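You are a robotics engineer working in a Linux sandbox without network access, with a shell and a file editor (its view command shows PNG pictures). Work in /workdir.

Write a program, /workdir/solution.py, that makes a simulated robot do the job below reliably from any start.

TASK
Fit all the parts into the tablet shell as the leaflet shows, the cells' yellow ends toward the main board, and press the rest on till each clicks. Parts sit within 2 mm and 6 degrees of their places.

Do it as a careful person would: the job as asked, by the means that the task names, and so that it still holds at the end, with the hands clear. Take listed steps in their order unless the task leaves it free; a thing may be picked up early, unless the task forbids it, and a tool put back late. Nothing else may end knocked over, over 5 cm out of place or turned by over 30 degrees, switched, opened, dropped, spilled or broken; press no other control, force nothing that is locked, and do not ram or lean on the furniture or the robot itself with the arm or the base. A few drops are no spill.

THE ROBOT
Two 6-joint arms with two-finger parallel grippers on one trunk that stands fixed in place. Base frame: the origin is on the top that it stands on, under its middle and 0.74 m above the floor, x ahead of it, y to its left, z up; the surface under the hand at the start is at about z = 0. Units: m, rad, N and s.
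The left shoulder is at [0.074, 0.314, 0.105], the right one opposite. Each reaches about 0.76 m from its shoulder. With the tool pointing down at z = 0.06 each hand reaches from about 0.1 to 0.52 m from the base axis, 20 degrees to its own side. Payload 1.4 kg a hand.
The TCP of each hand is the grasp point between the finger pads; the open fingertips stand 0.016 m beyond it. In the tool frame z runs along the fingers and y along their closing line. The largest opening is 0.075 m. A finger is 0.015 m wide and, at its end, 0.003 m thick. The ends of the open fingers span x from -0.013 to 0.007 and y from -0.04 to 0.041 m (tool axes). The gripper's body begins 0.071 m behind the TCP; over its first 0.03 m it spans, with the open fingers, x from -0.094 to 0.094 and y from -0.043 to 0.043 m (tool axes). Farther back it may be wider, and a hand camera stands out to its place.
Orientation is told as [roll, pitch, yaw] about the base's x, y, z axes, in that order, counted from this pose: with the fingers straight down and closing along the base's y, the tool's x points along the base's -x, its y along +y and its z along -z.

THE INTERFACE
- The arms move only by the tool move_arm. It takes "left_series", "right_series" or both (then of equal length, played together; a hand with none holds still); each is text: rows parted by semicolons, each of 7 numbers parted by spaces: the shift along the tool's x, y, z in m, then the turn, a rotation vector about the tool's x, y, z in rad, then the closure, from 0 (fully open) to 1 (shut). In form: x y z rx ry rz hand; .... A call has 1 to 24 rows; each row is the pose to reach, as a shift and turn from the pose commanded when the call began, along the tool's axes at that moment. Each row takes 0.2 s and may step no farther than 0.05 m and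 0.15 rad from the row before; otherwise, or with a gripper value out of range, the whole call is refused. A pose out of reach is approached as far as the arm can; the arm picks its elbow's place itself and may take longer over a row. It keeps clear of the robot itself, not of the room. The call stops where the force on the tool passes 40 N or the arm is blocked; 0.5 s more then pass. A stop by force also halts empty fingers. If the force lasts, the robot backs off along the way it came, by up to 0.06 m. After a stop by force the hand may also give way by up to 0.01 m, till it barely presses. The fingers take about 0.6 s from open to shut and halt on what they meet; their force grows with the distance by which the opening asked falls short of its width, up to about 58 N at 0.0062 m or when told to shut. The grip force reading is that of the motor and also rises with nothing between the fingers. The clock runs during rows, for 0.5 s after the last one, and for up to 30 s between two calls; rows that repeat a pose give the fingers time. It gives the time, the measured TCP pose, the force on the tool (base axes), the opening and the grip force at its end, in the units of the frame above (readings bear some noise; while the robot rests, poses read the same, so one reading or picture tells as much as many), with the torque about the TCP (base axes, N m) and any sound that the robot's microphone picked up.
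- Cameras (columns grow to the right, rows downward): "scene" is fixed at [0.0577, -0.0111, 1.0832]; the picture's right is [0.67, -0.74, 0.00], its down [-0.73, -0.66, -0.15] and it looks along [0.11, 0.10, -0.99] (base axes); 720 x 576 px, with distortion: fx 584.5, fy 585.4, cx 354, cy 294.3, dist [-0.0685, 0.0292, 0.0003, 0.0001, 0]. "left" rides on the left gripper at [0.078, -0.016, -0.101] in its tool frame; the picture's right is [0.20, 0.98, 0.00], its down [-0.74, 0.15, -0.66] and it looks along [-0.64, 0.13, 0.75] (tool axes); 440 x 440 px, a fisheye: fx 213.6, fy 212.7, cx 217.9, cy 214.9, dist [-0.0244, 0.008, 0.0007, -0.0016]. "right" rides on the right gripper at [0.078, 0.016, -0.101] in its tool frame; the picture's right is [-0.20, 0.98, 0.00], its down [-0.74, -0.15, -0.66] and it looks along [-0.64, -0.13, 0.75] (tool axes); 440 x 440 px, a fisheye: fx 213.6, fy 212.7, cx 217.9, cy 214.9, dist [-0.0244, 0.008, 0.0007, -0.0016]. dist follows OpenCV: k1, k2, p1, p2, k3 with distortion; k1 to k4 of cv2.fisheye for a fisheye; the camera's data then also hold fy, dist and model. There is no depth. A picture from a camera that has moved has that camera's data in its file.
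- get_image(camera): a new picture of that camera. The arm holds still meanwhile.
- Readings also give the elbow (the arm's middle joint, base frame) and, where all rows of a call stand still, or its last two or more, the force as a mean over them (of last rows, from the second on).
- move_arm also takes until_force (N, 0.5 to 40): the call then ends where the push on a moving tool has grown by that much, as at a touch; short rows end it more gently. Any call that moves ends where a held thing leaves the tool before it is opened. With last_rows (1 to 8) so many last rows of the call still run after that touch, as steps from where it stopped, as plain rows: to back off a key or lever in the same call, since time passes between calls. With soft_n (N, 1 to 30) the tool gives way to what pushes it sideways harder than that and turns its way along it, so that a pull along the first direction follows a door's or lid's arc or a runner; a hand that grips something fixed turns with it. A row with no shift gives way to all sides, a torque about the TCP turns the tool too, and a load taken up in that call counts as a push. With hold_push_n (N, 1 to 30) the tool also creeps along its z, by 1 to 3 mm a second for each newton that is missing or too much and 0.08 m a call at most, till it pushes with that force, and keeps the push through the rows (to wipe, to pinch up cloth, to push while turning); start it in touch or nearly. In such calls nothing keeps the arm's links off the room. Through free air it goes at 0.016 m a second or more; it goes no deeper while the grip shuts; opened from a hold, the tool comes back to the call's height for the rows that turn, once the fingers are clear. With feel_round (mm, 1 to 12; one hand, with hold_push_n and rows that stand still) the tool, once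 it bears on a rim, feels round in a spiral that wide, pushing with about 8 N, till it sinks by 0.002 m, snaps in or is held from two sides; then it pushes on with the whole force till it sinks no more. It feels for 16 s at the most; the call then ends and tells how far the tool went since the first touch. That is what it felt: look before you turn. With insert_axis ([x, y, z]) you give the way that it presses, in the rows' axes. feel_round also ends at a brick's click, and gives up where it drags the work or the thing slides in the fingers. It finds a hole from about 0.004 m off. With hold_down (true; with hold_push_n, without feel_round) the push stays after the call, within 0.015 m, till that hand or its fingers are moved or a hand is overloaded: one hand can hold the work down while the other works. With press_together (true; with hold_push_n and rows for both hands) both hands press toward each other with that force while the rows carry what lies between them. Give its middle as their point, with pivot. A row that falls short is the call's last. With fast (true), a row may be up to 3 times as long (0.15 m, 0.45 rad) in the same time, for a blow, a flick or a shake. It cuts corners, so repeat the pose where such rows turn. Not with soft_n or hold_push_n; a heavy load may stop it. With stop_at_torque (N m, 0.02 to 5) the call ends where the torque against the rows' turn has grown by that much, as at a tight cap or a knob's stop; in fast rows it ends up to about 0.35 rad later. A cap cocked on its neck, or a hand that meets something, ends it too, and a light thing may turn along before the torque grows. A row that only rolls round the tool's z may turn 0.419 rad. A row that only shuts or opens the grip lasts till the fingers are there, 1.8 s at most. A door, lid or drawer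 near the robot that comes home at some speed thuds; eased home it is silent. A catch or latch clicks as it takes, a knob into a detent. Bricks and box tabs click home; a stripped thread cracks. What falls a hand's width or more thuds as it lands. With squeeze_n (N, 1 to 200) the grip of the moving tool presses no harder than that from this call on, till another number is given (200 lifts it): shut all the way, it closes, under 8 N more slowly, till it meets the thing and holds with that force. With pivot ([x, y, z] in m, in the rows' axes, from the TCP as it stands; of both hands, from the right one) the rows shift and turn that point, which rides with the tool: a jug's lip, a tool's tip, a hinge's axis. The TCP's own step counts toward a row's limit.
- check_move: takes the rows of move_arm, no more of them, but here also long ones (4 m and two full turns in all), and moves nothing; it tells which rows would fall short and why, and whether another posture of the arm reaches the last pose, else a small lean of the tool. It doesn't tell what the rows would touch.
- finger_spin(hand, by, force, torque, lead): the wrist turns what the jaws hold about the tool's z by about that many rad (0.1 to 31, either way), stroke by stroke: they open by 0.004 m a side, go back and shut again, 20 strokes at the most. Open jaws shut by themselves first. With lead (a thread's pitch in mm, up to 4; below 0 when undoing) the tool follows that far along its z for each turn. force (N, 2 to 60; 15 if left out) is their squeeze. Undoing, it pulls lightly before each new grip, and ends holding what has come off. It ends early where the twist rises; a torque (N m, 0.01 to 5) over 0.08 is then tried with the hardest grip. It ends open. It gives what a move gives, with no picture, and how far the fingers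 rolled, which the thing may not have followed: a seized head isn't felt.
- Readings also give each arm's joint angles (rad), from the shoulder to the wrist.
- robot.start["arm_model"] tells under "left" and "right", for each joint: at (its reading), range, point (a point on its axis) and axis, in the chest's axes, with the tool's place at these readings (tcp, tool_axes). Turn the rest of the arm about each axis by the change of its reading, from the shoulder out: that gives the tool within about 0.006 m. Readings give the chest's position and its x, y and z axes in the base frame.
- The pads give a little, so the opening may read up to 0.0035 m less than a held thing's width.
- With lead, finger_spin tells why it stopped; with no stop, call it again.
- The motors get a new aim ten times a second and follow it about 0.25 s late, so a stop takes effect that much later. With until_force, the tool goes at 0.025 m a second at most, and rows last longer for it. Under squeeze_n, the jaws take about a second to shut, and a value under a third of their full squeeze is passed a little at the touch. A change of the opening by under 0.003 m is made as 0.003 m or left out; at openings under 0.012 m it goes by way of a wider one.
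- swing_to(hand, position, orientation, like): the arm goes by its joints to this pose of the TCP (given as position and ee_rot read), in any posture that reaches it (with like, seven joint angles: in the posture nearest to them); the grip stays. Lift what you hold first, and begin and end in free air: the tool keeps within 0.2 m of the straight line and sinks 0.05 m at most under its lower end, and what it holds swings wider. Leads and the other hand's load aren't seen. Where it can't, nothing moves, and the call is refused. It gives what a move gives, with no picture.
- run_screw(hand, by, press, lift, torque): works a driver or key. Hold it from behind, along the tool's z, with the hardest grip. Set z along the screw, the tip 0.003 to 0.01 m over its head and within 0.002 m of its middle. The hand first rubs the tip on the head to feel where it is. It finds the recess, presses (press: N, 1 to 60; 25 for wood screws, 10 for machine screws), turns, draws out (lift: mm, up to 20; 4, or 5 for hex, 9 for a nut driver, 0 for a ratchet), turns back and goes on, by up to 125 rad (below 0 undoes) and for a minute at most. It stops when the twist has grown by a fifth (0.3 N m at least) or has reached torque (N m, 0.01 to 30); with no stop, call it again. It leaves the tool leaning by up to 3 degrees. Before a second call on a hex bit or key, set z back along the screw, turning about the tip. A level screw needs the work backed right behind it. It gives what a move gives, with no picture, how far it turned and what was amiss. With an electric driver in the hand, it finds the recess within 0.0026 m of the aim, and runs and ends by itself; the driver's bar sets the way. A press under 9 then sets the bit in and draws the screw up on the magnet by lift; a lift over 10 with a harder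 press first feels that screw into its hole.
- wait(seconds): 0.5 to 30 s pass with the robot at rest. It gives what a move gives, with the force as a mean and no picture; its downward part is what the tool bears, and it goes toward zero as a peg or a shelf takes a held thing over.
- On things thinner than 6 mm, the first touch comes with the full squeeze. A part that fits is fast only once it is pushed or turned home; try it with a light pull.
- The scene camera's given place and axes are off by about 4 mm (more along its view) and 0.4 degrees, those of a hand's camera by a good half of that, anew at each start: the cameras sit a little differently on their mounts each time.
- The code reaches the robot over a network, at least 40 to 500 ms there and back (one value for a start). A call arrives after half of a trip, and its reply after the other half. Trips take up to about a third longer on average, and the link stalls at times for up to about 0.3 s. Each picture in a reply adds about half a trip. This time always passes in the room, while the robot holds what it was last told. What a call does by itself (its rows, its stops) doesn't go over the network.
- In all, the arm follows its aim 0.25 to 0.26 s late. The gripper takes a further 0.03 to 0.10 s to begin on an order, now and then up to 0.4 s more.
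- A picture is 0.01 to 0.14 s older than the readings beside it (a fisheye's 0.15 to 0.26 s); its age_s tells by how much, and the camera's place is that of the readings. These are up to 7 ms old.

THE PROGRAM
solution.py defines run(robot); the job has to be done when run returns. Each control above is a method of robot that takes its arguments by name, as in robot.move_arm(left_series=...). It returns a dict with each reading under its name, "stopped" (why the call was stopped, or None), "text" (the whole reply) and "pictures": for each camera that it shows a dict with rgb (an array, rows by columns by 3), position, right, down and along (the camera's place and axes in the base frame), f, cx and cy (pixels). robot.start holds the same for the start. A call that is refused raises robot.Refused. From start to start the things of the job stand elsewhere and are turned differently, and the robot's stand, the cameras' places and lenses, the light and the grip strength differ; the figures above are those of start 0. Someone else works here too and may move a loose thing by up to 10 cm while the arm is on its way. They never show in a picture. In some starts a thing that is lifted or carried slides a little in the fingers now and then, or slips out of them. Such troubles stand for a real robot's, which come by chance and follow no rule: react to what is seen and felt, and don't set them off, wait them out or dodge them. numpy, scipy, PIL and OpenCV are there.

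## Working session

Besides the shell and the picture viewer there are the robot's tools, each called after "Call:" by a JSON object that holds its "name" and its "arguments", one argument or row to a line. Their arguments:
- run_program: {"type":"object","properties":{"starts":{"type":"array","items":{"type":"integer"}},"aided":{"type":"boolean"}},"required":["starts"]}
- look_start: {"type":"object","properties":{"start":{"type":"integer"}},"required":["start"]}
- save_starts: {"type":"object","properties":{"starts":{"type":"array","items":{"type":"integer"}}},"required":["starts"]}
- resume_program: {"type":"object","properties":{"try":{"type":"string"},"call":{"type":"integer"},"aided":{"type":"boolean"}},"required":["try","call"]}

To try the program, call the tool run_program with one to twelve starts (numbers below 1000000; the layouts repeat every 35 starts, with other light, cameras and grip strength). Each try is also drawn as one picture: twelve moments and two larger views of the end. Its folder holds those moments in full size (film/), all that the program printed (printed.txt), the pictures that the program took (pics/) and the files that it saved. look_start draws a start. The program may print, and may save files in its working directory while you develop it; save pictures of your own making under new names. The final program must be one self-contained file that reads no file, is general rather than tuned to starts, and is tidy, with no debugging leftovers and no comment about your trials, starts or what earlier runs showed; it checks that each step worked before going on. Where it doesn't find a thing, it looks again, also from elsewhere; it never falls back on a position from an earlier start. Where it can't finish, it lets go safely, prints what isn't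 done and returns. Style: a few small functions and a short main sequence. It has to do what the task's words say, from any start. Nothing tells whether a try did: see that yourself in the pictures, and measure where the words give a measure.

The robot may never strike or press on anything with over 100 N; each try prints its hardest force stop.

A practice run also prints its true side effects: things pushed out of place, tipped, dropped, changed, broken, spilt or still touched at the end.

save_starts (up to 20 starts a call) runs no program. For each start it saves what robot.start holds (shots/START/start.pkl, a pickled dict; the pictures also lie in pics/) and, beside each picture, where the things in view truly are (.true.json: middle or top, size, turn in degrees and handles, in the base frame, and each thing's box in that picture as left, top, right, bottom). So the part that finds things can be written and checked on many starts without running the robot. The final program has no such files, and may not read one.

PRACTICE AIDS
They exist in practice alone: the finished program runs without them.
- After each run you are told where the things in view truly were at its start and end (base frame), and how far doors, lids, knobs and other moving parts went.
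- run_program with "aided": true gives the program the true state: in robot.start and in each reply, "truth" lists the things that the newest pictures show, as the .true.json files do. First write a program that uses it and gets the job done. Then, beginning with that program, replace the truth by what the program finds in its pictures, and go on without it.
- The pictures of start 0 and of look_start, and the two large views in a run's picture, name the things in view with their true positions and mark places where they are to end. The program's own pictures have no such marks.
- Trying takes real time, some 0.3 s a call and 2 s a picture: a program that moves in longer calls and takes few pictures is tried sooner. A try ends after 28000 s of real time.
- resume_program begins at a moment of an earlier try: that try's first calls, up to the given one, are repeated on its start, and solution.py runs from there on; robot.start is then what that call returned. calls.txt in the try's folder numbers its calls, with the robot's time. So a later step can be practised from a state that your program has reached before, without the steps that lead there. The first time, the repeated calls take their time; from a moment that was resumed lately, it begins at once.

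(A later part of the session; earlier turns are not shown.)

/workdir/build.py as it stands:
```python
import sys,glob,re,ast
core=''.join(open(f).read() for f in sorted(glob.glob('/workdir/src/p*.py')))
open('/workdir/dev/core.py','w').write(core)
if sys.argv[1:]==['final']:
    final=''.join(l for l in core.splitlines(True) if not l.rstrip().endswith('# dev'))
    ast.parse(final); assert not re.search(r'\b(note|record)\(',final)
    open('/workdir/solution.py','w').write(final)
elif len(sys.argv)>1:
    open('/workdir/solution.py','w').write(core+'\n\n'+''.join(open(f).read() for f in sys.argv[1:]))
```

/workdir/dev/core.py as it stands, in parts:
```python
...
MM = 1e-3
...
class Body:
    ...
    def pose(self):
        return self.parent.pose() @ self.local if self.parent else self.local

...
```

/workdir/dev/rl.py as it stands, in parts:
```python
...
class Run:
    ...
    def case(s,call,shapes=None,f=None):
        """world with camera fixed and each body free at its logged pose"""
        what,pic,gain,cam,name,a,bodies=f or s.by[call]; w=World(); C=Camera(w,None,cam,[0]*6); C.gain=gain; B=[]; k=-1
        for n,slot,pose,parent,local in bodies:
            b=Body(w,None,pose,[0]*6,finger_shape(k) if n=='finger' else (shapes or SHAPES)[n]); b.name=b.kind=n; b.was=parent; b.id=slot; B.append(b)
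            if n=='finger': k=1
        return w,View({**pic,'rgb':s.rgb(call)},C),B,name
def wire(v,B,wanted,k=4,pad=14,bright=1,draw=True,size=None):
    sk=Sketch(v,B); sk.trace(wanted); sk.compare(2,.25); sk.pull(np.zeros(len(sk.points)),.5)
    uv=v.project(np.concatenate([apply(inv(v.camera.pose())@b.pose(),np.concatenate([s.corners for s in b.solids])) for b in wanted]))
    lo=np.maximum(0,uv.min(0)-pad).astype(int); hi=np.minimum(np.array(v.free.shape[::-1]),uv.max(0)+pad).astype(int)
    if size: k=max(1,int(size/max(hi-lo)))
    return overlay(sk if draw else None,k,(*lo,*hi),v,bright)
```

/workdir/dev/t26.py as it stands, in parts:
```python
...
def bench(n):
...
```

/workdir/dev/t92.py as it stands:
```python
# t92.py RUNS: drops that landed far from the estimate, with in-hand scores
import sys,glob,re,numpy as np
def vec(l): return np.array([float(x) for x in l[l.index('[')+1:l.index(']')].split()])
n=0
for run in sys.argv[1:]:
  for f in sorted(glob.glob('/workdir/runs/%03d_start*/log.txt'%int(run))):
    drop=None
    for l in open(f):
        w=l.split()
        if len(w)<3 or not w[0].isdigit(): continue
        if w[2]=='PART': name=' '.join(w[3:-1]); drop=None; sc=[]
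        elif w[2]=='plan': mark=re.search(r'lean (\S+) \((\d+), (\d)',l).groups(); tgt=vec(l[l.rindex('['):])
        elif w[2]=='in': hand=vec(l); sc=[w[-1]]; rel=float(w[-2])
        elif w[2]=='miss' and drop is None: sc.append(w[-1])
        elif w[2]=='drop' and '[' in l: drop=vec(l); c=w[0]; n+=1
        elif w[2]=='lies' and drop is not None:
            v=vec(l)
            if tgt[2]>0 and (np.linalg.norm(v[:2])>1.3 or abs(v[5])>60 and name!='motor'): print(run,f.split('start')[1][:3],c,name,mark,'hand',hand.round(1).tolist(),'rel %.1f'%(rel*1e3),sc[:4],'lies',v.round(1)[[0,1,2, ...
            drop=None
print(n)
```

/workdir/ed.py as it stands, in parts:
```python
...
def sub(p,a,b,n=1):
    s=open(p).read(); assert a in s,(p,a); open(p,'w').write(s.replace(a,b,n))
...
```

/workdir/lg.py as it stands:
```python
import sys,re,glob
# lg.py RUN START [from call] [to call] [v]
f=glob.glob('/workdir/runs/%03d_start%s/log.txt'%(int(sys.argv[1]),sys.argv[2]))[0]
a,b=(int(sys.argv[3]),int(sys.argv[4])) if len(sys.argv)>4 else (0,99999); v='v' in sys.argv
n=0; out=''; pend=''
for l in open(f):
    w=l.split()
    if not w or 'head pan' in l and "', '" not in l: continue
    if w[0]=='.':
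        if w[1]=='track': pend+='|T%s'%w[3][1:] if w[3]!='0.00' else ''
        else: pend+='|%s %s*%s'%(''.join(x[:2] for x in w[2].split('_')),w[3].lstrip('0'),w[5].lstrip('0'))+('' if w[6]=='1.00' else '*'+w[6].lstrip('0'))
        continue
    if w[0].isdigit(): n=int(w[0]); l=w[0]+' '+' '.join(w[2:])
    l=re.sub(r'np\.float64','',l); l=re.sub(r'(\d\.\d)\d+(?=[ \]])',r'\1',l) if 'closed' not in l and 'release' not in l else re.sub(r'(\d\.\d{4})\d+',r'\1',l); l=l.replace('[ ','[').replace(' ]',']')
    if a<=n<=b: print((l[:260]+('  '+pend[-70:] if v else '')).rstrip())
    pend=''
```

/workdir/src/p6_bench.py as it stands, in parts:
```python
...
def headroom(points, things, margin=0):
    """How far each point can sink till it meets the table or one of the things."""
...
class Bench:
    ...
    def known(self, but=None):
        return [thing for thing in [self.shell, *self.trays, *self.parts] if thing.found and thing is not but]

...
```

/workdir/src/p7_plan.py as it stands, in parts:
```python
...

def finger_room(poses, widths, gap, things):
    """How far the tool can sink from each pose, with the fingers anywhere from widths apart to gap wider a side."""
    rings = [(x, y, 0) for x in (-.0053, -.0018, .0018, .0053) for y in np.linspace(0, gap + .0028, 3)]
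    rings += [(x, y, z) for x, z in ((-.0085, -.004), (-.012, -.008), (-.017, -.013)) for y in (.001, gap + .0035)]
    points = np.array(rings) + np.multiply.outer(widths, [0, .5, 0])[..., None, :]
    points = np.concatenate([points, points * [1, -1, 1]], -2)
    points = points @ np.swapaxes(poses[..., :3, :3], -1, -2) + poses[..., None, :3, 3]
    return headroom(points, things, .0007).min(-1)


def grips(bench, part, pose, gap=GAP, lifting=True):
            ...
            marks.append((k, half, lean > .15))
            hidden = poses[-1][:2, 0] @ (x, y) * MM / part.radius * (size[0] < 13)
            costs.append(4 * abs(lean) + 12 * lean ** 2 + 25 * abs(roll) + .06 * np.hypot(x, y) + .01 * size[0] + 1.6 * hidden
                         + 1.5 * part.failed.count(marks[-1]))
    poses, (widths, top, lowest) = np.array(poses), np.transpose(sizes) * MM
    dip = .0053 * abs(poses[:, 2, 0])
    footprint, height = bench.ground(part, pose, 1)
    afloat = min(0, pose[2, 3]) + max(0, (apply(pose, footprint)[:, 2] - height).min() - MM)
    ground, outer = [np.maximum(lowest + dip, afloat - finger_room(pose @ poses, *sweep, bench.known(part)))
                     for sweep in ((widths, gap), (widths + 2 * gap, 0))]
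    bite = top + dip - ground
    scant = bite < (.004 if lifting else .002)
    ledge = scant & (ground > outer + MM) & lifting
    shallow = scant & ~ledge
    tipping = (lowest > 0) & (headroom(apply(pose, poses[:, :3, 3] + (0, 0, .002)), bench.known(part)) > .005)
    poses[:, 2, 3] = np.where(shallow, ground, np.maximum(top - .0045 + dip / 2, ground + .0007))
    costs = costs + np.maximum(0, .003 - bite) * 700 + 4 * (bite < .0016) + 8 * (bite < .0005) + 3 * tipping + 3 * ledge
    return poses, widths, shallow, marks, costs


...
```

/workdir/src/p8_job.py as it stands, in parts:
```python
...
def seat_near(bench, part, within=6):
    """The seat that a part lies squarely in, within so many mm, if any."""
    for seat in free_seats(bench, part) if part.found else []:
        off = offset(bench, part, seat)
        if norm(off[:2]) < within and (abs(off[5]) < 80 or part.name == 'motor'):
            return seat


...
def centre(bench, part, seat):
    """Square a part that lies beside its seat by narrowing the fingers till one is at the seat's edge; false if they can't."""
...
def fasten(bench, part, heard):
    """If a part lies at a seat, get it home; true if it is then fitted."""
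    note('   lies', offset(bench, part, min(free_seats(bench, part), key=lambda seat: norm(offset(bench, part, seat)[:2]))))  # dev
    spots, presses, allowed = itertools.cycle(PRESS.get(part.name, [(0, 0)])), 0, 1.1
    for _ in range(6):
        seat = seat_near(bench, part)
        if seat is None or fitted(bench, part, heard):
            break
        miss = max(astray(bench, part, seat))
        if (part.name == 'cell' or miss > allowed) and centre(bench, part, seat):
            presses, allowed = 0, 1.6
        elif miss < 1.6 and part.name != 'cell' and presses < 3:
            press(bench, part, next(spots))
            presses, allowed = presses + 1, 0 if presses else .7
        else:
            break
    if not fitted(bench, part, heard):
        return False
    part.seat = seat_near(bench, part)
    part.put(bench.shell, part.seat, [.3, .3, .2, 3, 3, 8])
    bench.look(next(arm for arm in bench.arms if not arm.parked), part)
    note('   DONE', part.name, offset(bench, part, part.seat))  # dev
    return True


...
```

```bash
cd /workdir/dev && cat > t100.py <<'E'
import sys
from rl import *
R=Run(int(sys.argv[1]),int(sys.argv[2])); ims=[]
for call in map(int,sys.argv[3:]):
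    fs=[f for f in R.fits if f[1].get('call')==call and f[0]=='match']
    for f in fs[:1]+fs[1:][-1:]:
        w,v,B,name=R.case(call,f=f)
        eye=v.camera.pose()[:3,3]
        cands=[b for b in B if b.name==name]
        b=min(cands,key=lambda b:norm(b.pose()[:2,3]*1e3-f[5][-2:]))
        if f is fs[0]: ims.append(wire(v,B,[b],pad=12,size=380,draw=False))
        ims.append(wire(v,B,[b],pad=12,size=380))
H=max(i.shape[0] for i in ims); W=max(i.shape[1] for i in ims)
ims=[np.pad(i,((0,H-i.shape[0]),(0,W-i.shape[1]),(0,0))) for i in ims]
n=3
while len(ims)%n: ims.append(ims[0]*0)
cv2.imwrite('/workdir/v/a.png',np.vstack([np.hstack(ims[k:k+n]) for k in range(0,len(ims),n)]))
E
rm -f ../v/a.png; python3 t100.py 32 300 908 911; grep -n "def overlay" -A14 dv.py
```

```text
5:def overlay(sk,k=3,roi=None,view=None,bright=1):
6-    view=view or sk.view
7-    im=cv2.resize(np.clip(view.picture['rgb']/view.camera.gain*bright,0,255).astype(np.uint8),None,fx=k,fy=k,interpolation=cv2.INTER_CUBIC)
8-    if sk is not None:
9-        uv=(view.project(unit(sk.points)+sk.across*getattr(sk,'shift',np.zeros(len(sk.points)))[:,None]/view.focal)+.5)*k-.5
10-        for (u,v),g in zip(uv,getattr(sk,'good',np.ones(len(uv)))):
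11-            cv2.circle(im,(int(u*16),int(v*16)),16,(0,255,0) if g>.3 else (255,255,0) if g>.095 else (255,0,0),-1,cv2.LINE_AA,4)
12-    return im[roi[1]*k:roi[3]*k,roi[0]*k:roi[2]*k] if roi else im
13-def load(run,start='*'):
14-    import glob
15-    st,log=pickle.load(open(glob.glob(f'/workdir/runs/{run:03d}_start{start}/log.pkl')[0],'rb'))
16-    class Rb: start=st
17-    return Rb,log
18-OLD=dict(board='main board',charger='charging board',large='large camera',small='small camera',longcan='long can',shortcan='short can',longrib='long ribbon',shortrib='short ribbon',trayL='left tray',trayR='right tray')
19-SHAPES.update({k:SHAPES[v] for k,v in OLD.items()})
```

View /workdir/v/a.png

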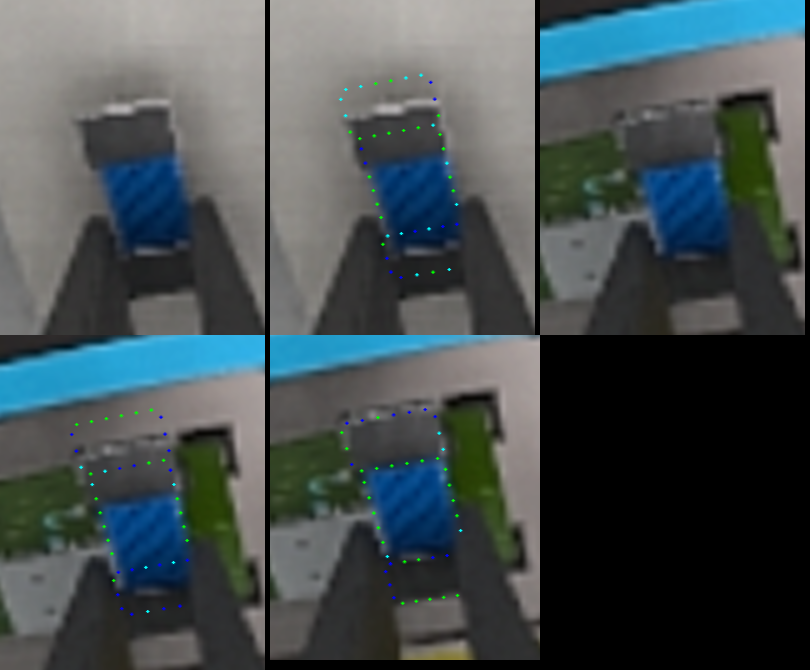

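```bash
cd /workdir && cat ed.py && python3 - <<'E'
from ed import *
sub(J,"""    for _ in range(6):
        seat = seat_near(bench, part)
        if seat is None or fitted""","""    for attempt in range(8):
        seat = seat_near(bench, part)
        if seat is None or fitted""")
sub(J,"if (part.name == 'cell' or miss > allowed) and centre(","if (part.name == 'cell' or miss > allowed) and attempt < 7 and centre(")
sub(P,"def finger_room(poses, widths, gap, things):","def finger_room(poses, widths, gap, things, margin=.0007):")
sub(P,"return headroom(points, things, .0007).min(-1)","return headroom(points, things, margin).min(-1)")
sub(P,"""    ground, outer = [np.maximum(lowest + dip, afloat - finger_room(pose @ poses, *sweep, bench.known(part)))
                     for sweep in ((widths, gap), (widths + 2 * gap, 0))]""","""    ground, inner, outer = [np.maximum(lowest + dip, afloat - finger_room(pose @ poses, *sweep, bench.known(part), margin))
                            for *sweep, margin in ((widths, gap, .0007), (widths, 0, .002), (widths + 2 * gap, 0, .0007))]""")
sub(P,"ledge = scant & (ground > outer + MM) & lifting","ledge = scant & (np.maximum(ground, inner) > outer + MM) & lifting")
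E
python3 build.py exp/main.py && cd dev && cat t26.py && time python3 t26.py "[0,3,6,9,14,20,24,25,26,27]" 2>&1 | tail -40 | cut -c1-220
```

```text
G='/workdir/src/p1_geometry.py'; S='/workdir/src/p2_shapes.py'; W='/workdir/src/p3_belief.py'; V='/workdir/src/p4_vision.py'; F='/workdir/src/p4b_search.py'
A='/workdir/src/p5_arm.py'; B='/workdir/src/p6_bench.py'; P='/workdir/src/p7_plan.py'; J='/workdir/src/p8_job.py'
def sub(p,a,b,n=1):
    s=open(p).read(); assert a in s,(p,a); open(p,'w').write(s.replace(a,b,n))
def between(p,a,b,new):
    s=open(p).read(); i=s.index(a); j=s.index(b,i) if b else len(s); open(p,'w').write(s[:i]+new+s[j:])
from layouts import *
import core,sys
core.note=print; core.record=lambda *a:0
def bench(n):
    class R: start=pickle.load(open(f'/workdir/shots/{n}/start.pkl','rb'))
    B=Bench(R); L=layout(n)
    if n==2: L['shell']=flat(.312,-.11,0,-np.pi/2)
    for th in [B.shell]+B.trays:
        T=L.get(NEW.get(th.name,th.name))
        if T is None: T=flat(.25,L['shell'][1,3]+(.29 if th.name=='left tray' else -.29),0,-np.pi/2)
        B.lay(th,T,None)
    loose=list(L['loose'])
    for p in B.parts:
        if not p.parent:
            c=[l for l in loose if l[0]==NEW.get(p.name,p.name)]
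            if c:
                loose=[l for l in loose if l is not c[0]]; T=c[0][1].copy(); T[2,3]=max(0,T[2,3]); p.put(None,T,[0]*6); p.found=True
    return B
if __name__=='__main__':
  for n in eval(sys.argv[1]):
    B=bench(n); out=[]; t=time.process_time()
    for name in core.SEATS:
        for part in [p for p in B.parts if p.name==name and p.found]:
            s=''.join(x[:2] for x in name.split())+':'
            for it in range(3):
                cost,arm,grip,width,sh,mark,target=cheapest(B,part)
                if cost==np.inf: s+='INF'; break
                lean=np.arccos(-grip[2,2])
                s+='%s%.0f%s'%(arm.side[0].upper(),cost,'h%d'%mark[0]*(name=='main board')+'s'*int(sh))+('/%.1f'%lean if lean>.01 else '')
                part.put(B.shell,target,[0]*6)
                if target[2,3]: part.seat=target; break
                s+='>'
            out.append(s)
    print(n,'%.0fs'%(time.process_time()-t),' '.join(out),flush=True)
0 6s mabo:R6h4s>L3h1s chbo:R3s ce:L4 ce:L2 mo:L2 laca:L2 smca:L8/0.4>L2 sp:L2 sp:L2 sp:L2 sp:L2 loca:R6/0.4 shca:R4/0.2 lori:R2/0.1 shri:R2/0.1 shri:R7/0.5 sp:R5/0.3
3 3s mabo:L3h6/0.1 chbo:L2s ce:L4 ce:R2 mo:L2 laca:L2 smca:L5/0.1 sp:L2 sp:L2 sp:L2 sp:L2 loca:R5/0.3 shca:L3/0.1 lori:R2/0.1 shri:R2/0.1 shri:R7/0.3 sp:R4/0.2
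6 4s mabo:R3h0s/0.1 chbo:R3s/0.1 ce:R2 ce:R9/0.3 mo:R3/0.2 laca:R2 smca:R3/0.1 sp:R2 sp:R2 sp:R2 sp:R8/0.4 loca:R2 shca:R2 lori:R4/0.3 shri:R2 shri:R2 sp:R3
9 3s mabo:R5h2s chbo:R6s/0.3 ce:R2 ce:R3/0.1 mo:L2 laca:L2 smca:L5/0.4 sp:L2 sp:L2 sp:L4/0.3 sp:R6/0.4 loca:R2 shca:R2 lori:R2 shri:R2/0.1 shri:R2 sp:R3
14 3s mabo:R3h0s chbo:R3s/0.1 ce:R2 ce:R2 mo:R2 laca:R2 smca:R2 sp:R2 sp:R2 sp:R2 sp:R3/0.1 loca:R2 shca:R2 lori:R2 shri:R2 shri:R2 sp:R3
20 3s mabo:R9h2s/0.4 chbo:R2s ce:R2 ce:R5 mo:R2 laca:R2 smca:R2 sp:R2 sp:R2 sp:R2 sp:R2 loca:R2 shca:R2 lori:R2/0.1 shri:R2 shri:R2 sp:R3
24 3s mabo:R4h1s/0.2 chbo:R2s ce:R2 mo:L2 laca:L2 smca:L2 sp:L2 sp:L2 sp:L2 sp:L2 loca:L5/0.3 shca:L3 lori:R2/0.1 shri:R2/0.1 shri:L5/0.4 sp:R4/0.2
25 4s mabo:R3h0s chbo:R4 ce:L6>R2 ce:R4/0.1 mo:R2 laca:R2 smca:R2 sp:L2/0.1 sp:R2 sp:R2 sp:R2 loca:R2 shca:R2 lori:R2 shri:R2 shri:R2 sp:R3
26 4s mabo:R3h8 chbo:R3s/0.1 ce:R2 ce:R6/0.1>R2 mo:R2 laca:R2 smca:R3/0.1 sp:R2 sp:R2 sp:R2 sp:R2 loca:R2 shca:R2 lori:R4/0.2 shri:R2 shri:R2 sp:R3
27 3s mabo:R5h3s chbo:R4 ce:L3/0.1 ce:L3/0.1 mo:L2 laca:L2 smca:R3/0.2 sp:L2 sp:L2 sp:L4/0.3 sp:R4/0.3 loca:R2 shca:R2 lori:R2 shri:R2 shri:R2 sp:R3
real	0m36.555s
user	0m36.657s
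sys	0m0.183s
```

Call:
{"name": "run_program", "arguments": {
  "starts": [286,294,304,305,306,307],
  "aided": true
}}

```text
start 286: the program ran to its end; ended at 771 s after 707 calls; force stops 0; side effects: none; picture: runs/033_start286/film.png
truly, at the start (base frame, m): battery cell middle [0.229, -0.008, 0.002], turned 104.0 degrees; battery cell middle [-0.044, -0.344, 0.002], turned -174.0 degrees; main board middle [0.054, -0.45, 0.002], turned 142.0 degrees; short ribbon middle [0.063, -0.713, 0.013], turned -98.0 degrees; short ribbon middle [0.057, -0.757, 0.013], turned -98.0 degrees; speaker box middle [0.22, -0.089, 0.015], turned -90.0 degrees; speaker box middle [0.22, -0.133, 0.015], turned -90.0 degrees; speaker box middle [0.22, -0.177, 0.015], turned -90.0 degrees; speaker box middle [0.22, -0.221, 0.015], turned -90.0 degrees; large camera middle [0.15, -0.155, 0.015], turned -90.0 degrees; small camera middle [0.15, -0.205, 0.015], turned -90.0 degrees; vibration motor middle [0.15, -0.105, 0.014], turned -90.0 degrees; charging board middle [0.072, -0.647, 0.014], turned 82.0 degrees; long ribbon middle [0.191, -0.778, 0.013], turned -98.0 degrees; long shield can middle [0.132, -0.709, 0.013], turned -98.0 degrees; short shield can middle [0.14, -0.65, 0.013], turned -98.0 degrees
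truly, at the end (base frame, m): battery cell middle [0.201, -0.45, 0.02], turned -90.0 degrees; battery cell middle [0.201, -0.37, 0.02], turned -90.0 degrees; main board middle [0.263, -0.41, 0.021], turned -90.0 degrees; short ribbon middle [0.24, -0.37, 0.024], turned -89.0 degrees; short ribbon middle [0.24, -0.45, 0.024], turned -89.0 degrees; speaker box middle [0.167, -0.311, 0.021], turned -91.0 degrees; speaker box middle [0.263, -0.311, 0.021], turned -91.0 degrees; large camera middle [0.265, -0.34, 0.021], turned -88.0 degrees; small camera middle [0.265, -0.48, 0.02], turned -90.0 degrees; vibration motor middle [0.215, -0.311, 0.02], turned -90.0 degrees; long ribbon middle [0.202, -0.41, 0.024], turned -90.0 degrees; copper heat spreader middle [0.269, -0.407, 0.024], turned -90.0 degrees; leaflet middle [0.451, -0.491, 0.133], turned -93.0 degrees

start 294: the program ran to its end; ended at 625 s after 600 calls; force stops 0; side effects: none; picture: runs/033_start294/film.png
truly, at the start (base frame, m): battery cell middle [0.264, 0.034, 0.002], turned -11.0 degrees; battery cell middle [0.144, -0.072, 0.005], turned -12.0 degrees; main board middle [0.095, -0.445, 0.002], turned 56.0 degrees; short ribbon middle [0.106, -0.655, 0.013], turned -94.0 degrees; short ribbon middle [0.102, -0.699, 0.013], turned -94.0 degrees; speaker box middle [0.278, -0.046, 0.015], turned -91.0 degrees; speaker box middle [0.277, -0.09, 0.015], turned -91.0 degrees; speaker box middle [0.277, -0.134, 0.015], turned -91.0 degrees; speaker box middle [0.277, -0.178, 0.015], turned -91.0 degrees; large camera middle [0.207, -0.111, 0.015], turned -91.0 degrees; small camera middle [0.207, -0.161, 0.015], turned -91.0 degrees; vibration motor middle [0.208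, -0.061, 0.014], turned -91.0 degrees; charging board middle [0.11, -0.59, 0.014], turned 86.0 degrees; long ribbon middle [0.237, -0.713, 0.013], turned -94.0 degrees; long shield can middle [0.174, -0.647, 0.013], turned -94.0 degrees; short shield can middle [0.178, -0.587, 0.013], turned -94.0 degrees
truly, at the end (base frame, m): battery cell middle [0.251, -0.4, 0.02], turned -90.0 degrees; battery cell middle [0.251, -0.32, 0.02], turned -90.0 degrees; main board middle [0.313, -0.36, 0.021], turned -90.0 degrees; short ribbon middle [0.291, -0.32, 0.024], turned -90.0 degrees; short ribbon middle [0.29, -0.4, 0.024], turned -89.0 degrees; speaker box middle [0.217, -0.459, 0.021], turned -90.0 degrees; speaker box middle [0.313, -0.459, 0.021], turned -90.0 degrees; large camera middle [0.315, -0.29, 0.021], turned -90.0 degrees; small camera middle [0.315, -0.43, 0.02], turned -90.0 degrees; charging board middle [0.198, -0.36, 0.02], turned -90.0 degrees; long ribbon middle [0.252, -0.36, 0.024], turned -90.0 degrees; copper heat spreader middle [0.319, -0.357, 0.024], turned -90.0 degrees; leaflet middle [0.52, -0.446, 0.133], turned -81.0 degrees

start 304: the program ran to its end; ended at 839 s after 708 calls; force stops 0; side effects: none; picture: runs/033_start304/film.png
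truly, at the start (base frame, m): battery cell middle [0.144, 0.129, 0.002], turned 22.0 degrees; battery cell middle [0.165, 0.43, 0.005], turned -5.0 degrees; main board middle [0.134, -0.028, 0.002], turned 50.0 degrees; short ribbon middle [0.18, -0.176, 0.013], turned -96.0 degrees; short ribbon middle [0.176, -0.219, 0.013], turned -96.0 degrees; speaker box middle [0.276, 0.416, 0.015], turned -70.0 degrees; speaker box middle [0.291, 0.374, 0.015], turned -70.0 degrees; speaker box middle [0.306, 0.333, 0.015], turned -70.0 degrees; speaker box middle [0.321, 0.292, 0.015], turned -70.0 degrees; large camera middle [0.233, 0.33, 0.015], turned -70.0 degrees; small camera middle [0.249, 0.283, 0.015], turned -70.0 degrees; vibration motor middle [0.216, 0.377, 0.014], turned -70.0 degrees; charging board middle [0.187, -0.11, 0.014], turned 84.0 degrees; long ribbon middle [0.309, -0.237, 0.013], turned -96.0 degrees; long shield can middle [0.249, -0.17, 0.013], turned -96.0 degrees; short shield can middle [0.255, -0.11, 0.013], turned -96.0 degrees
truly, at the end (base frame, m): battery cell middle [0.301, 0.05, 0.02], turned -90.0 degrees; battery cell middle [0.301, 0.13, 0.02], turned -90.0 degrees; main board middle [0.363, 0.09, 0.021], turned -90.0 degrees; short ribbon middle [0.341, 0.05, 0.024], turned -91.0 degrees; short ribbon middle [0.34, 0.13, 0.024], turned -90.0 degrees; speaker box middle [0.267, -0.009, 0.021], turned -90.0 degrees; speaker box middle [0.363, -0.009, 0.021], turned -90.0 degrees; speaker box middle [0.363, 0.189, 0.021], turned -90.0 degrees; speaker box middle [0.267, 0.189, 0.021], turned -90.0 degrees; large camera middle [0.365, 0.16, 0.021], turned -90.0 degrees; small camera middle [0.365, 0.02, 0.02], turned -90.0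 degrees; vibration motor middle [0.315, 0.189, 0.02], turned -90.0 degrees; charging board middle [0.248, 0.09, 0.02], turned -90.0 degrees; long ribbon middle [0.302, 0.09, 0.024], turned -90.0 degrees; long shield can middle [0.369, 0.114, 0.023], turned -89.0 degrees; short shield can middle [0.369, 0.068, 0.023], turned -89.0 degrees

start 305: the program ran to its end; ended at 1120 s after 831 calls; force stops 0; side effects: none; picture: runs/033_start305/film.png
truly, at the start (base frame, m): battery cell middle [0.48, 0.089, 0.002], turned 47.0 degrees; battery cell middle [0.442, -0.144, 0.002], turned -61.0 degrees; main board middle [0.364, -0.618, 0.002], turned 158.0 degrees; short ribbon middle [0.236, -0.47, 0.013], turned -93.0 degrees; short ribbon middle [0.234, -0.514, 0.013], turned -93.0 degrees; speaker box middle [0.218, 0.14, 0.015], turned -66.0 degrees; speaker box middle [0.236, 0.1, 0.015], turned -66.0 degrees; speaker box middle [0.254, 0.06, 0.015], turned -66.0 degrees; speaker box middle [0.271, 0.019, 0.015], turned -66.0 degrees; large camera middle [0.181, 0.051, 0.015], turned -66.0 degrees; small camera middle [0.201, 0.005, 0.015], turned -66.0 degrees; vibration motor middle [0.16, 0.097, 0.014], turned -66.0 degrees; charging board middle [0.24, -0.404, 0.014], turned 87.0 degrees; long ribbon middle [0.369, -0.525, 0.013], turned -93.0 degrees; long shield can middle [0.305, -0.461, 0.013], turned -93.0 degrees; short shield can middle [0.308, -0.401, 0.013], turned -93.0 degrees
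truly, at the end (base frame, m): battery cell middle [0.301, -0.17, 0.02], turned -90.0 degrees; battery cell middle [0.301, -0.25, 0.02], turned -90.0 degrees; main board middle [0.363, -0.21, 0.021], turned -90.0 degrees; short ribbon middle [0.34, -0.17, 0.024], turned -92.0 degrees; short ribbon middle [0.34, -0.25, 0.024], turned -88.0 degrees; speaker box middle [0.363, -0.111, 0.021], turned -90.0 degrees; speaker box middle [0.267, -0.111, 0.021], turned -89.0 degrees; speaker box middle [0.267, -0.309, 0.021], turned -90.0 degrees; speaker box middle [0.363, -0.309, 0.021], turned -89.0 degrees; large camera middle [0.365, -0.14, 0.021], turned -90.0 degrees; small camera middle [0.365, -0.28, 0.02], turned -90.0 degrees; vibration motor middle [0.315, -0.111, 0.02], turned -98.0 degrees; charging board middle [0.248, -0.21, 0.02], turned -90.0 degrees; long ribbon middle [0.302, -0.21, 0.024], turned -90.0 degrees; copper heat spreader middle [0.369, -0.207, 0.024], turned -90.0 degrees

start 306: the program ran to its end; ended at 687 s after 651 calls; force stops 0; side effects: none; picture: runs/033_start306/film.png
truly, at the start (base frame, m): battery cell middle [0.39, -0.054, 0.009], turned 86.0 degrees; battery cell middle [0.434, -0.456, 0.002], turned -177.0 degrees; main board middle [0.344, -0.572, 0.012], turned -164.0 degrees; short ribbon middle [0.18, -0.663, 0.013], turned -96.0 degrees; short ribbon middle [0.176, -0.707, 0.013], turned -96.0 degrees; speaker box middle [0.241, -0.096, 0.015], turned -80.0 degrees; speaker box middle [0.248, -0.139, 0.015], turned -80.0 degrees; speaker box middle [0.256, -0.183, 0.015], turned -80.0 degrees; speaker box middle [0.263, -0.226, 0.015], turned -80.0 degrees; large camera middle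 [0.183, -0.173, 0.015], turned -80.0 degrees; vibration motor middle [0.175, -0.124, 0.014], turned -80.0 degrees; charging board middle [0.187, -0.597, 0.014], turned 84.0 degrees; long ribbon middle [0.31, -0.724, 0.013], turned -96.0 degrees; long shield can middle [0.249, -0.657, 0.013], turned -96.0 degrees; short shield can middle [0.255, -0.597, 0.013], turned -96.0 degrees; copper heat spreader middle [0.302, -0.632, 0.013], turned -96.0 degrees
truly, at the end (base frame, m): battery cell middle [0.301, -0.37, 0.02], turned -90.0 degrees; battery cell middle [0.301, -0.45, 0.02], turned -90.0 degrees; main board middle [0.363, -0.41, 0.021], turned -90.0 degrees; short ribbon middle [0.34, -0.45, 0.024], turned -91.0 degrees; short ribbon middle [0.34, -0.37, 0.024], turned -89.0 degrees; speaker box middle [0.267, -0.311, 0.021], turned -90.0 degrees; speaker box middle [0.363, -0.311, 0.021], turned -90.0 degrees; speaker box middle [0.267, -0.509, 0.021], turned -91.0 degrees; speaker box middle [0.363, -0.509, 0.021], turned -89.0 degrees; large camera middle [0.365, -0.34, 0.021], turned -90.0 degrees; small camera middle [0.365, -0.48, 0.02], turned -90.0 degrees; vibration motor middle [0.315, -0.311, 0.02], turned -90.0 degrees; charging board middle [0.248, -0.41, 0.02], turned -90.0 degrees; long ribbon middle [0.302, -0.41, 0.024], turned -90.0 degrees; copper heat spreader middle [0.369, -0.407, 0.024], turned -90.0 degrees

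start 307: the program ran to its end; ended at 947 s after 734 calls; force stops 0; side effects: none; picture: runs/033_start307/film.png
truly, at the start (base frame, m): battery cell middle [0.373, 0.31, 0.009], turned -121.0 degrees; battery cell middle [0.429, 0.167, 0.014], turned 167.0 degrees; main board middle [0.269, -0.504, 0.002], turned -76.0 degrees; short ribbon middle [0.232, -0.317, 0.013], turned -94.0 degrees; short ribbon middle [0.228, -0.361, 0.013], turned -94.0 degrees; speaker box middle [0.302, 0.275, 0.015], turned -85.0 degrees; speaker box middle [0.306, 0.231, 0.015], turned -85.0 degrees; speaker box middle [0.31, 0.187, 0.015], turned -85.0 degrees; speaker box middle [0.314, 0.143, 0.015], turned -85.0 degrees; large camera middle [0.238, 0.202, 0.015], turned -85.0 degrees; small camera middle [0.243, 0.153, 0.015], turned -85.0 degrees; vibration motor middle [0.234, 0.252, 0.014], turned -85.0 degrees; charging board middle [0.236, -0.252, 0.014], turned 86.0 degrees; long ribbon middle [0.363, -0.375, 0.013], turned -94.0 degrees; long shield can middle [0.3, -0.309, 0.013], turned -94.0 degrees; short shield can middle [0.305, -0.249, 0.013], turned -94.0 degrees
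truly, at the end (base frame, m): battery cell middle [0.301, -0.1, 0.02], turned -90.0 degrees; battery cell middle [0.301, -0.02, 0.02], turned -90.0 degrees; main board middle [0.363, -0.06, 0.021], turned -90.0 degrees; short ribbon middle [0.34, -0.02, 0.024], turned -91.0 degrees; short ribbon middle [0.341, -0.1, 0.024], turned -90.0 degrees; speaker box middle [0.363, -0.159, 0.021], turned -90.0 degrees; speaker box middle [0.363, 0.039, 0.021], turned -89.0 degrees; speaker box middle [0.267, -0.159, 0.021], turned -90.0 degrees; speaker box middle [0.267, 0.039, 0.021], turned -91.0 degrees; large camera middle [0.365, 0.01, 0.021], turned -87.0 degrees; small camera middle [0.365, -0.13, 0.02], turned -90.0 degrees; vibration motor middle [0.315, 0.039, 0.02], turned -90.0 degrees; charging board middle [0.248, -0.06, 0.02], turned -90.0 degrees; long ribbon middle [0.302, -0.06, 0.024], turned -90.0 degrees; short shield can middle [0.369, -0.082, 0.023], turned -90.0 degrees; copper heat spreader middle [0.369, -0.057, 0.024], turned -90.0 degrees
```

```bash
cd /workdir && cp -r src /tmp/src_ctx11a && python3 ls.py 033 && for s in 286 294 304 305 306 307; do echo $s $(grep -c DONE runs/033_start$s/log.txt) $(cat runs/033_start$s/printed.txt | cut -c1-200 | tail -2); done
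```

```text
286 | 122:ce R7 cd+ | 395:sp R7 cd !chkpppP+ | 566:shri R1 cdspP+ | 669:sp R2 cdP+ END707
294 | 12:mabo R2 !chk R3 !chk R3 cdpP+ | 564:sp R2 cdP+ END600
304 | 665:sp R5 cdpP+ END708
305 | 88:ce L6 L6 cd | 155:ce R3 | 235:mo R1 cdspP+ | 324:smca R1 cdsP+ | 369:sp R2 cdspP+ | 436:sp R3 cdppppspP+ | 683:shri R1 cd | 791:sp R2 cdP+ END831
306 | 95:ce R3 R2 cd+ | 130:ce R5 f | 135:ce R7 cd+ | 605:sp R2 cdP+ END651
307 | 440:sp L4 cd | 694:sp R2 cdP+ END734
286 17
294 17
304 17
305 17
306 17
307 17
```

```bash
cd /workdir && ls runs/033_start305/film/ && python3 lg.py 033 305 436 510 | cut -c1-170 | grep -v miss | head -50; python3 dev/t92.py 033 | cut -c1-220
```

```text
00_0s.png
01_34s.png
02_82s.png
03_120s.png
04_172s.png
05_269s.png
06_372s.png
07_570s.png
08_667s.png
09_782s.png
10_965s.png
11_1120s.png
436 DONE speaker [-0.2 0.0 0.0 0.1 -0.2 2.4]
436 PART speaker 0
436 plan 3.1 right lean -0.2 (1, 0, np.False_) False [-99. 48. 18.]
446 closed 0.0194 [-1.32 -0.44 -0.63 1.22 -0.99 1.68] plan z 1.5 [-0.1 0.7 -0.7]
447 clasp [0.0 0.9 0.9 -2.9 4.8 1.9]
450 in hand [0.2 0.92 0.88 0.64 6.31 6.63] release 0.0033 0.77
464 drop [0.4 0.7 4.1 4.5 -4.9 -1.5]
467 lies [0.3 0.5 0.7 0.5 -2.0 -2.5]
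471 laid [0.3 0.4 0.6 -0.3 -6.0 -2.8]
475 press (0, 0) 13 [0. -0.1 10.8] []
476 press (0, 0) 22 [-0.5 -1.1 19.5] []
477 press (0, 0) 30 [-2.6 -2.9 28.1] []
478 press (0, 0) 30 [-3.6 -3.6 30.1] []
483 centre [0.5 0.5 0.] right (1, 0, np.False_) False
493 squeezed 21.9 0.7 [0.8 0.6 0.3 -3.4 2.4 -1.1]
497 centred [0.5 0.7 0.4 -5.5 0.3 4.0]
501 laid [0.4 0.7 0.5 -5.7 -3.0 -0.3]
505 press (0, 0) 13 [0.6 -0.1 11.4] []
506 press (0, 0) 22 [-0.2 -1.3 18.9] ['snap']
510 DONE speaker [0.1 0.1 0.0 -0.4 0.0 0.8]
510 PART speaker 0
510 plan 1.8 right lean 0.0 (1, 0, np.False_) False [99. -48. 18.]
033 286 604 short ribbon ('0.00', '3', '0') hand [0.1, 0.7, -0.3, 5.6, -1.7, -0.7] rel 3.7 ['0.42', '0.54', '0.52', '0.58'] lies [-0.4, -1.6, 1.0, -1.0]
033 305 259 motor ('0.00', '1', '0') hand [-0.0, 1.0, 2.2, -2.2, 0.7, 0.3] rel 4.7 ['0.59', '0.00', '0.00', '0.00'] lies [-0.9, -1.3, 0.5, 0.2]
033 305 342 small camera ('0.00', '1', '0') hand [0.0, -0.1, 0.8, 6.7, 4.4, -0.5] rel 3.4 ['0.18', '0.00', '0.00'] lies [1.9, -0.5, 0.9, -0.2]
033 305 403 speaker ('-0.10', '1', '0') hand [0.1, -0.8, -1.1, 1.0, 7.4, 3.2] rel 3.3 ['0.84', '0.75', '0.80', '0.82'] lies [0.6, -1.4, 0.3, 21.0]
033 305 705 short ribbon ('0.00', '3', '0') hand [0.1, 0.4, 0.3, 7.0, -3.5, 3.9] rel 4.3 ['0.48', '0.51', '0.41', '0.44'] lies [0.4, 0.2, 1.6, 60.4]
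105
```

View /workdir/runs/033_start305/film.png

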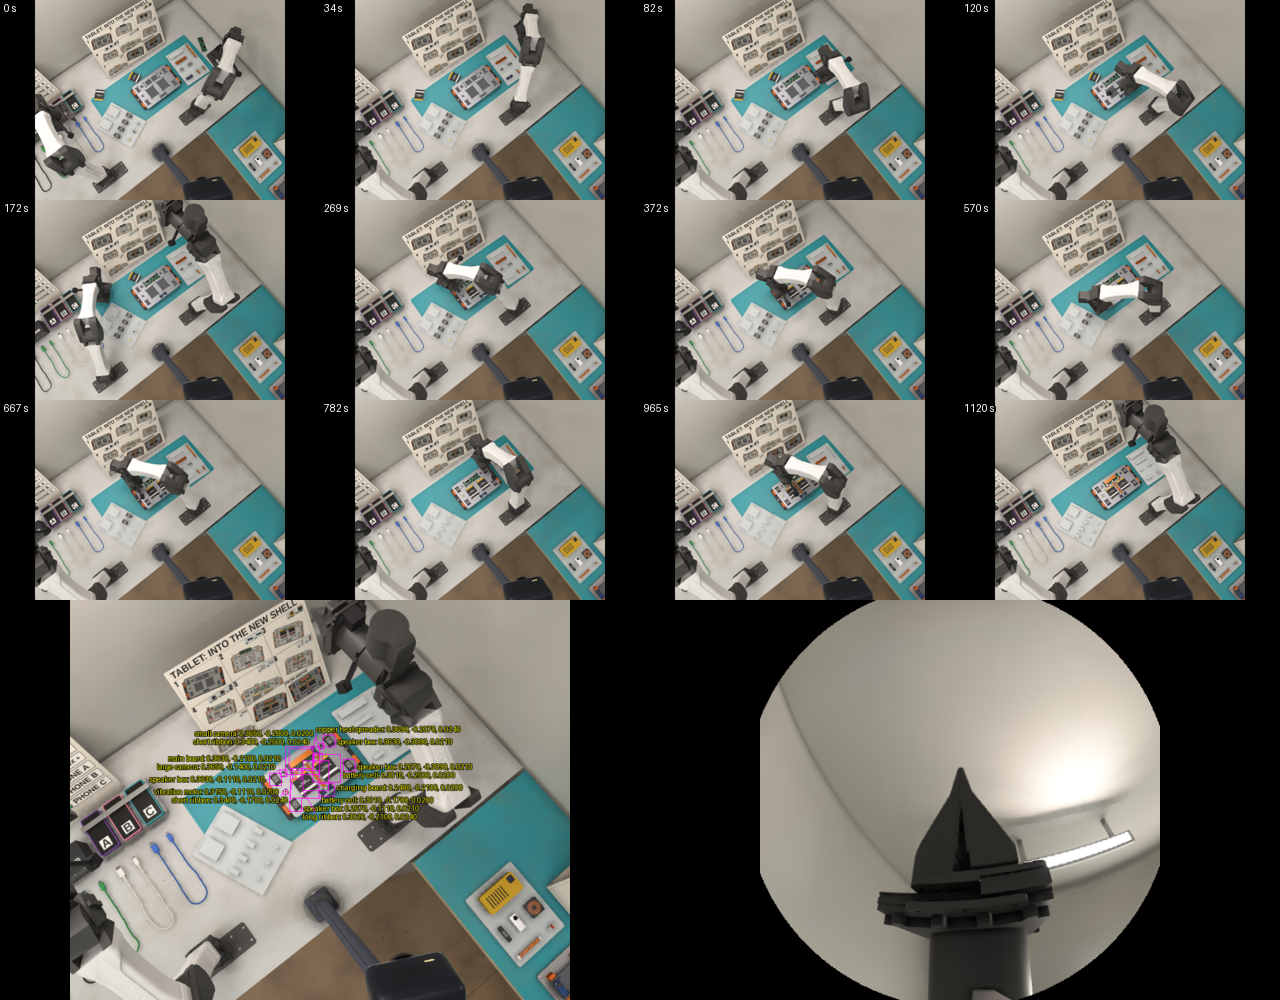

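```bash
cd /workdir && sed -n '1,/^HANDLES/p' src/p2_shapes.py | cut -c1-200 | grep -n "motor\|SYMMETRY\|SHINY\|SEATS" ; python3 lg.py 033 305 235 290 | cut -c1-130 | grep -v miss; cd dev; rm -f ../v/a.png; python3 t100.py 33 305 243 262 
```

```text
11:SEATS = {
15:    'motor': [(-99, 0, 18)],
29:                  ('motor', -50, -85, 0), ('large camera', 0, -85, 0), ('small camera', 50, -85, 0)],
35:SHINY = 'motor', 'large camera', 'small camera', 'long can', 'short can'
36:SYMMETRY = {'motor': 40, 'large camera': 4, 'small camera': 4, 'main board': 1, 'charging board': 1, 'cell': 1}
73:    'motor': [box(0, 0, 12, 12, 0, 4.55, GOLD, radius=6), box(0, 0, 4.99, 4.99, 4.55, 4.85, BLACK, radius=2.495)],
235 DONE cell [0.1 -0.1 -0.0 -0.0 -0. -0.3]
235 PART motor 0
235 plan 1.8 right lean 0.0 (1, 0, np.False_) False [-99. 0. 18.]
247 closed 0.0108 [0.63 -1.08 -1.87 -1.43 -2.16 0.1] plan z 0.7 [0.1 1. 0.4]
248 clasp [-0. 1.0 2.1 0.6 2.5 0.2]
251 in hand [-0.01 1.04 2.15 -2.16 0.69 0.29] release 0.0046 0.59
259 drop [-0.5 -0.3 4.4 -2.6 3.3 0.2]
262 lies [-0.8 -1.3 0.4 3.2 -0.2 0.2]
263 centre [-0.8 -1.3 0.] right (0, 2, np.False_) False
275 squeezed 15.9 -0.2 [0.5 0.3 1.5 -0.9 2.3 -0.1]
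279 centred [-0.3 -0.3 1.2 -3.6 23.5 0.1]
283 laid [-0.3 -0.3 1.2 -3.5 23.7 0.1]
287 press (0, 0) 13 [0. -0.4 13.4] []
288 press (0, 0) 22 [-2.2 0. 20.4] ['snap']
```

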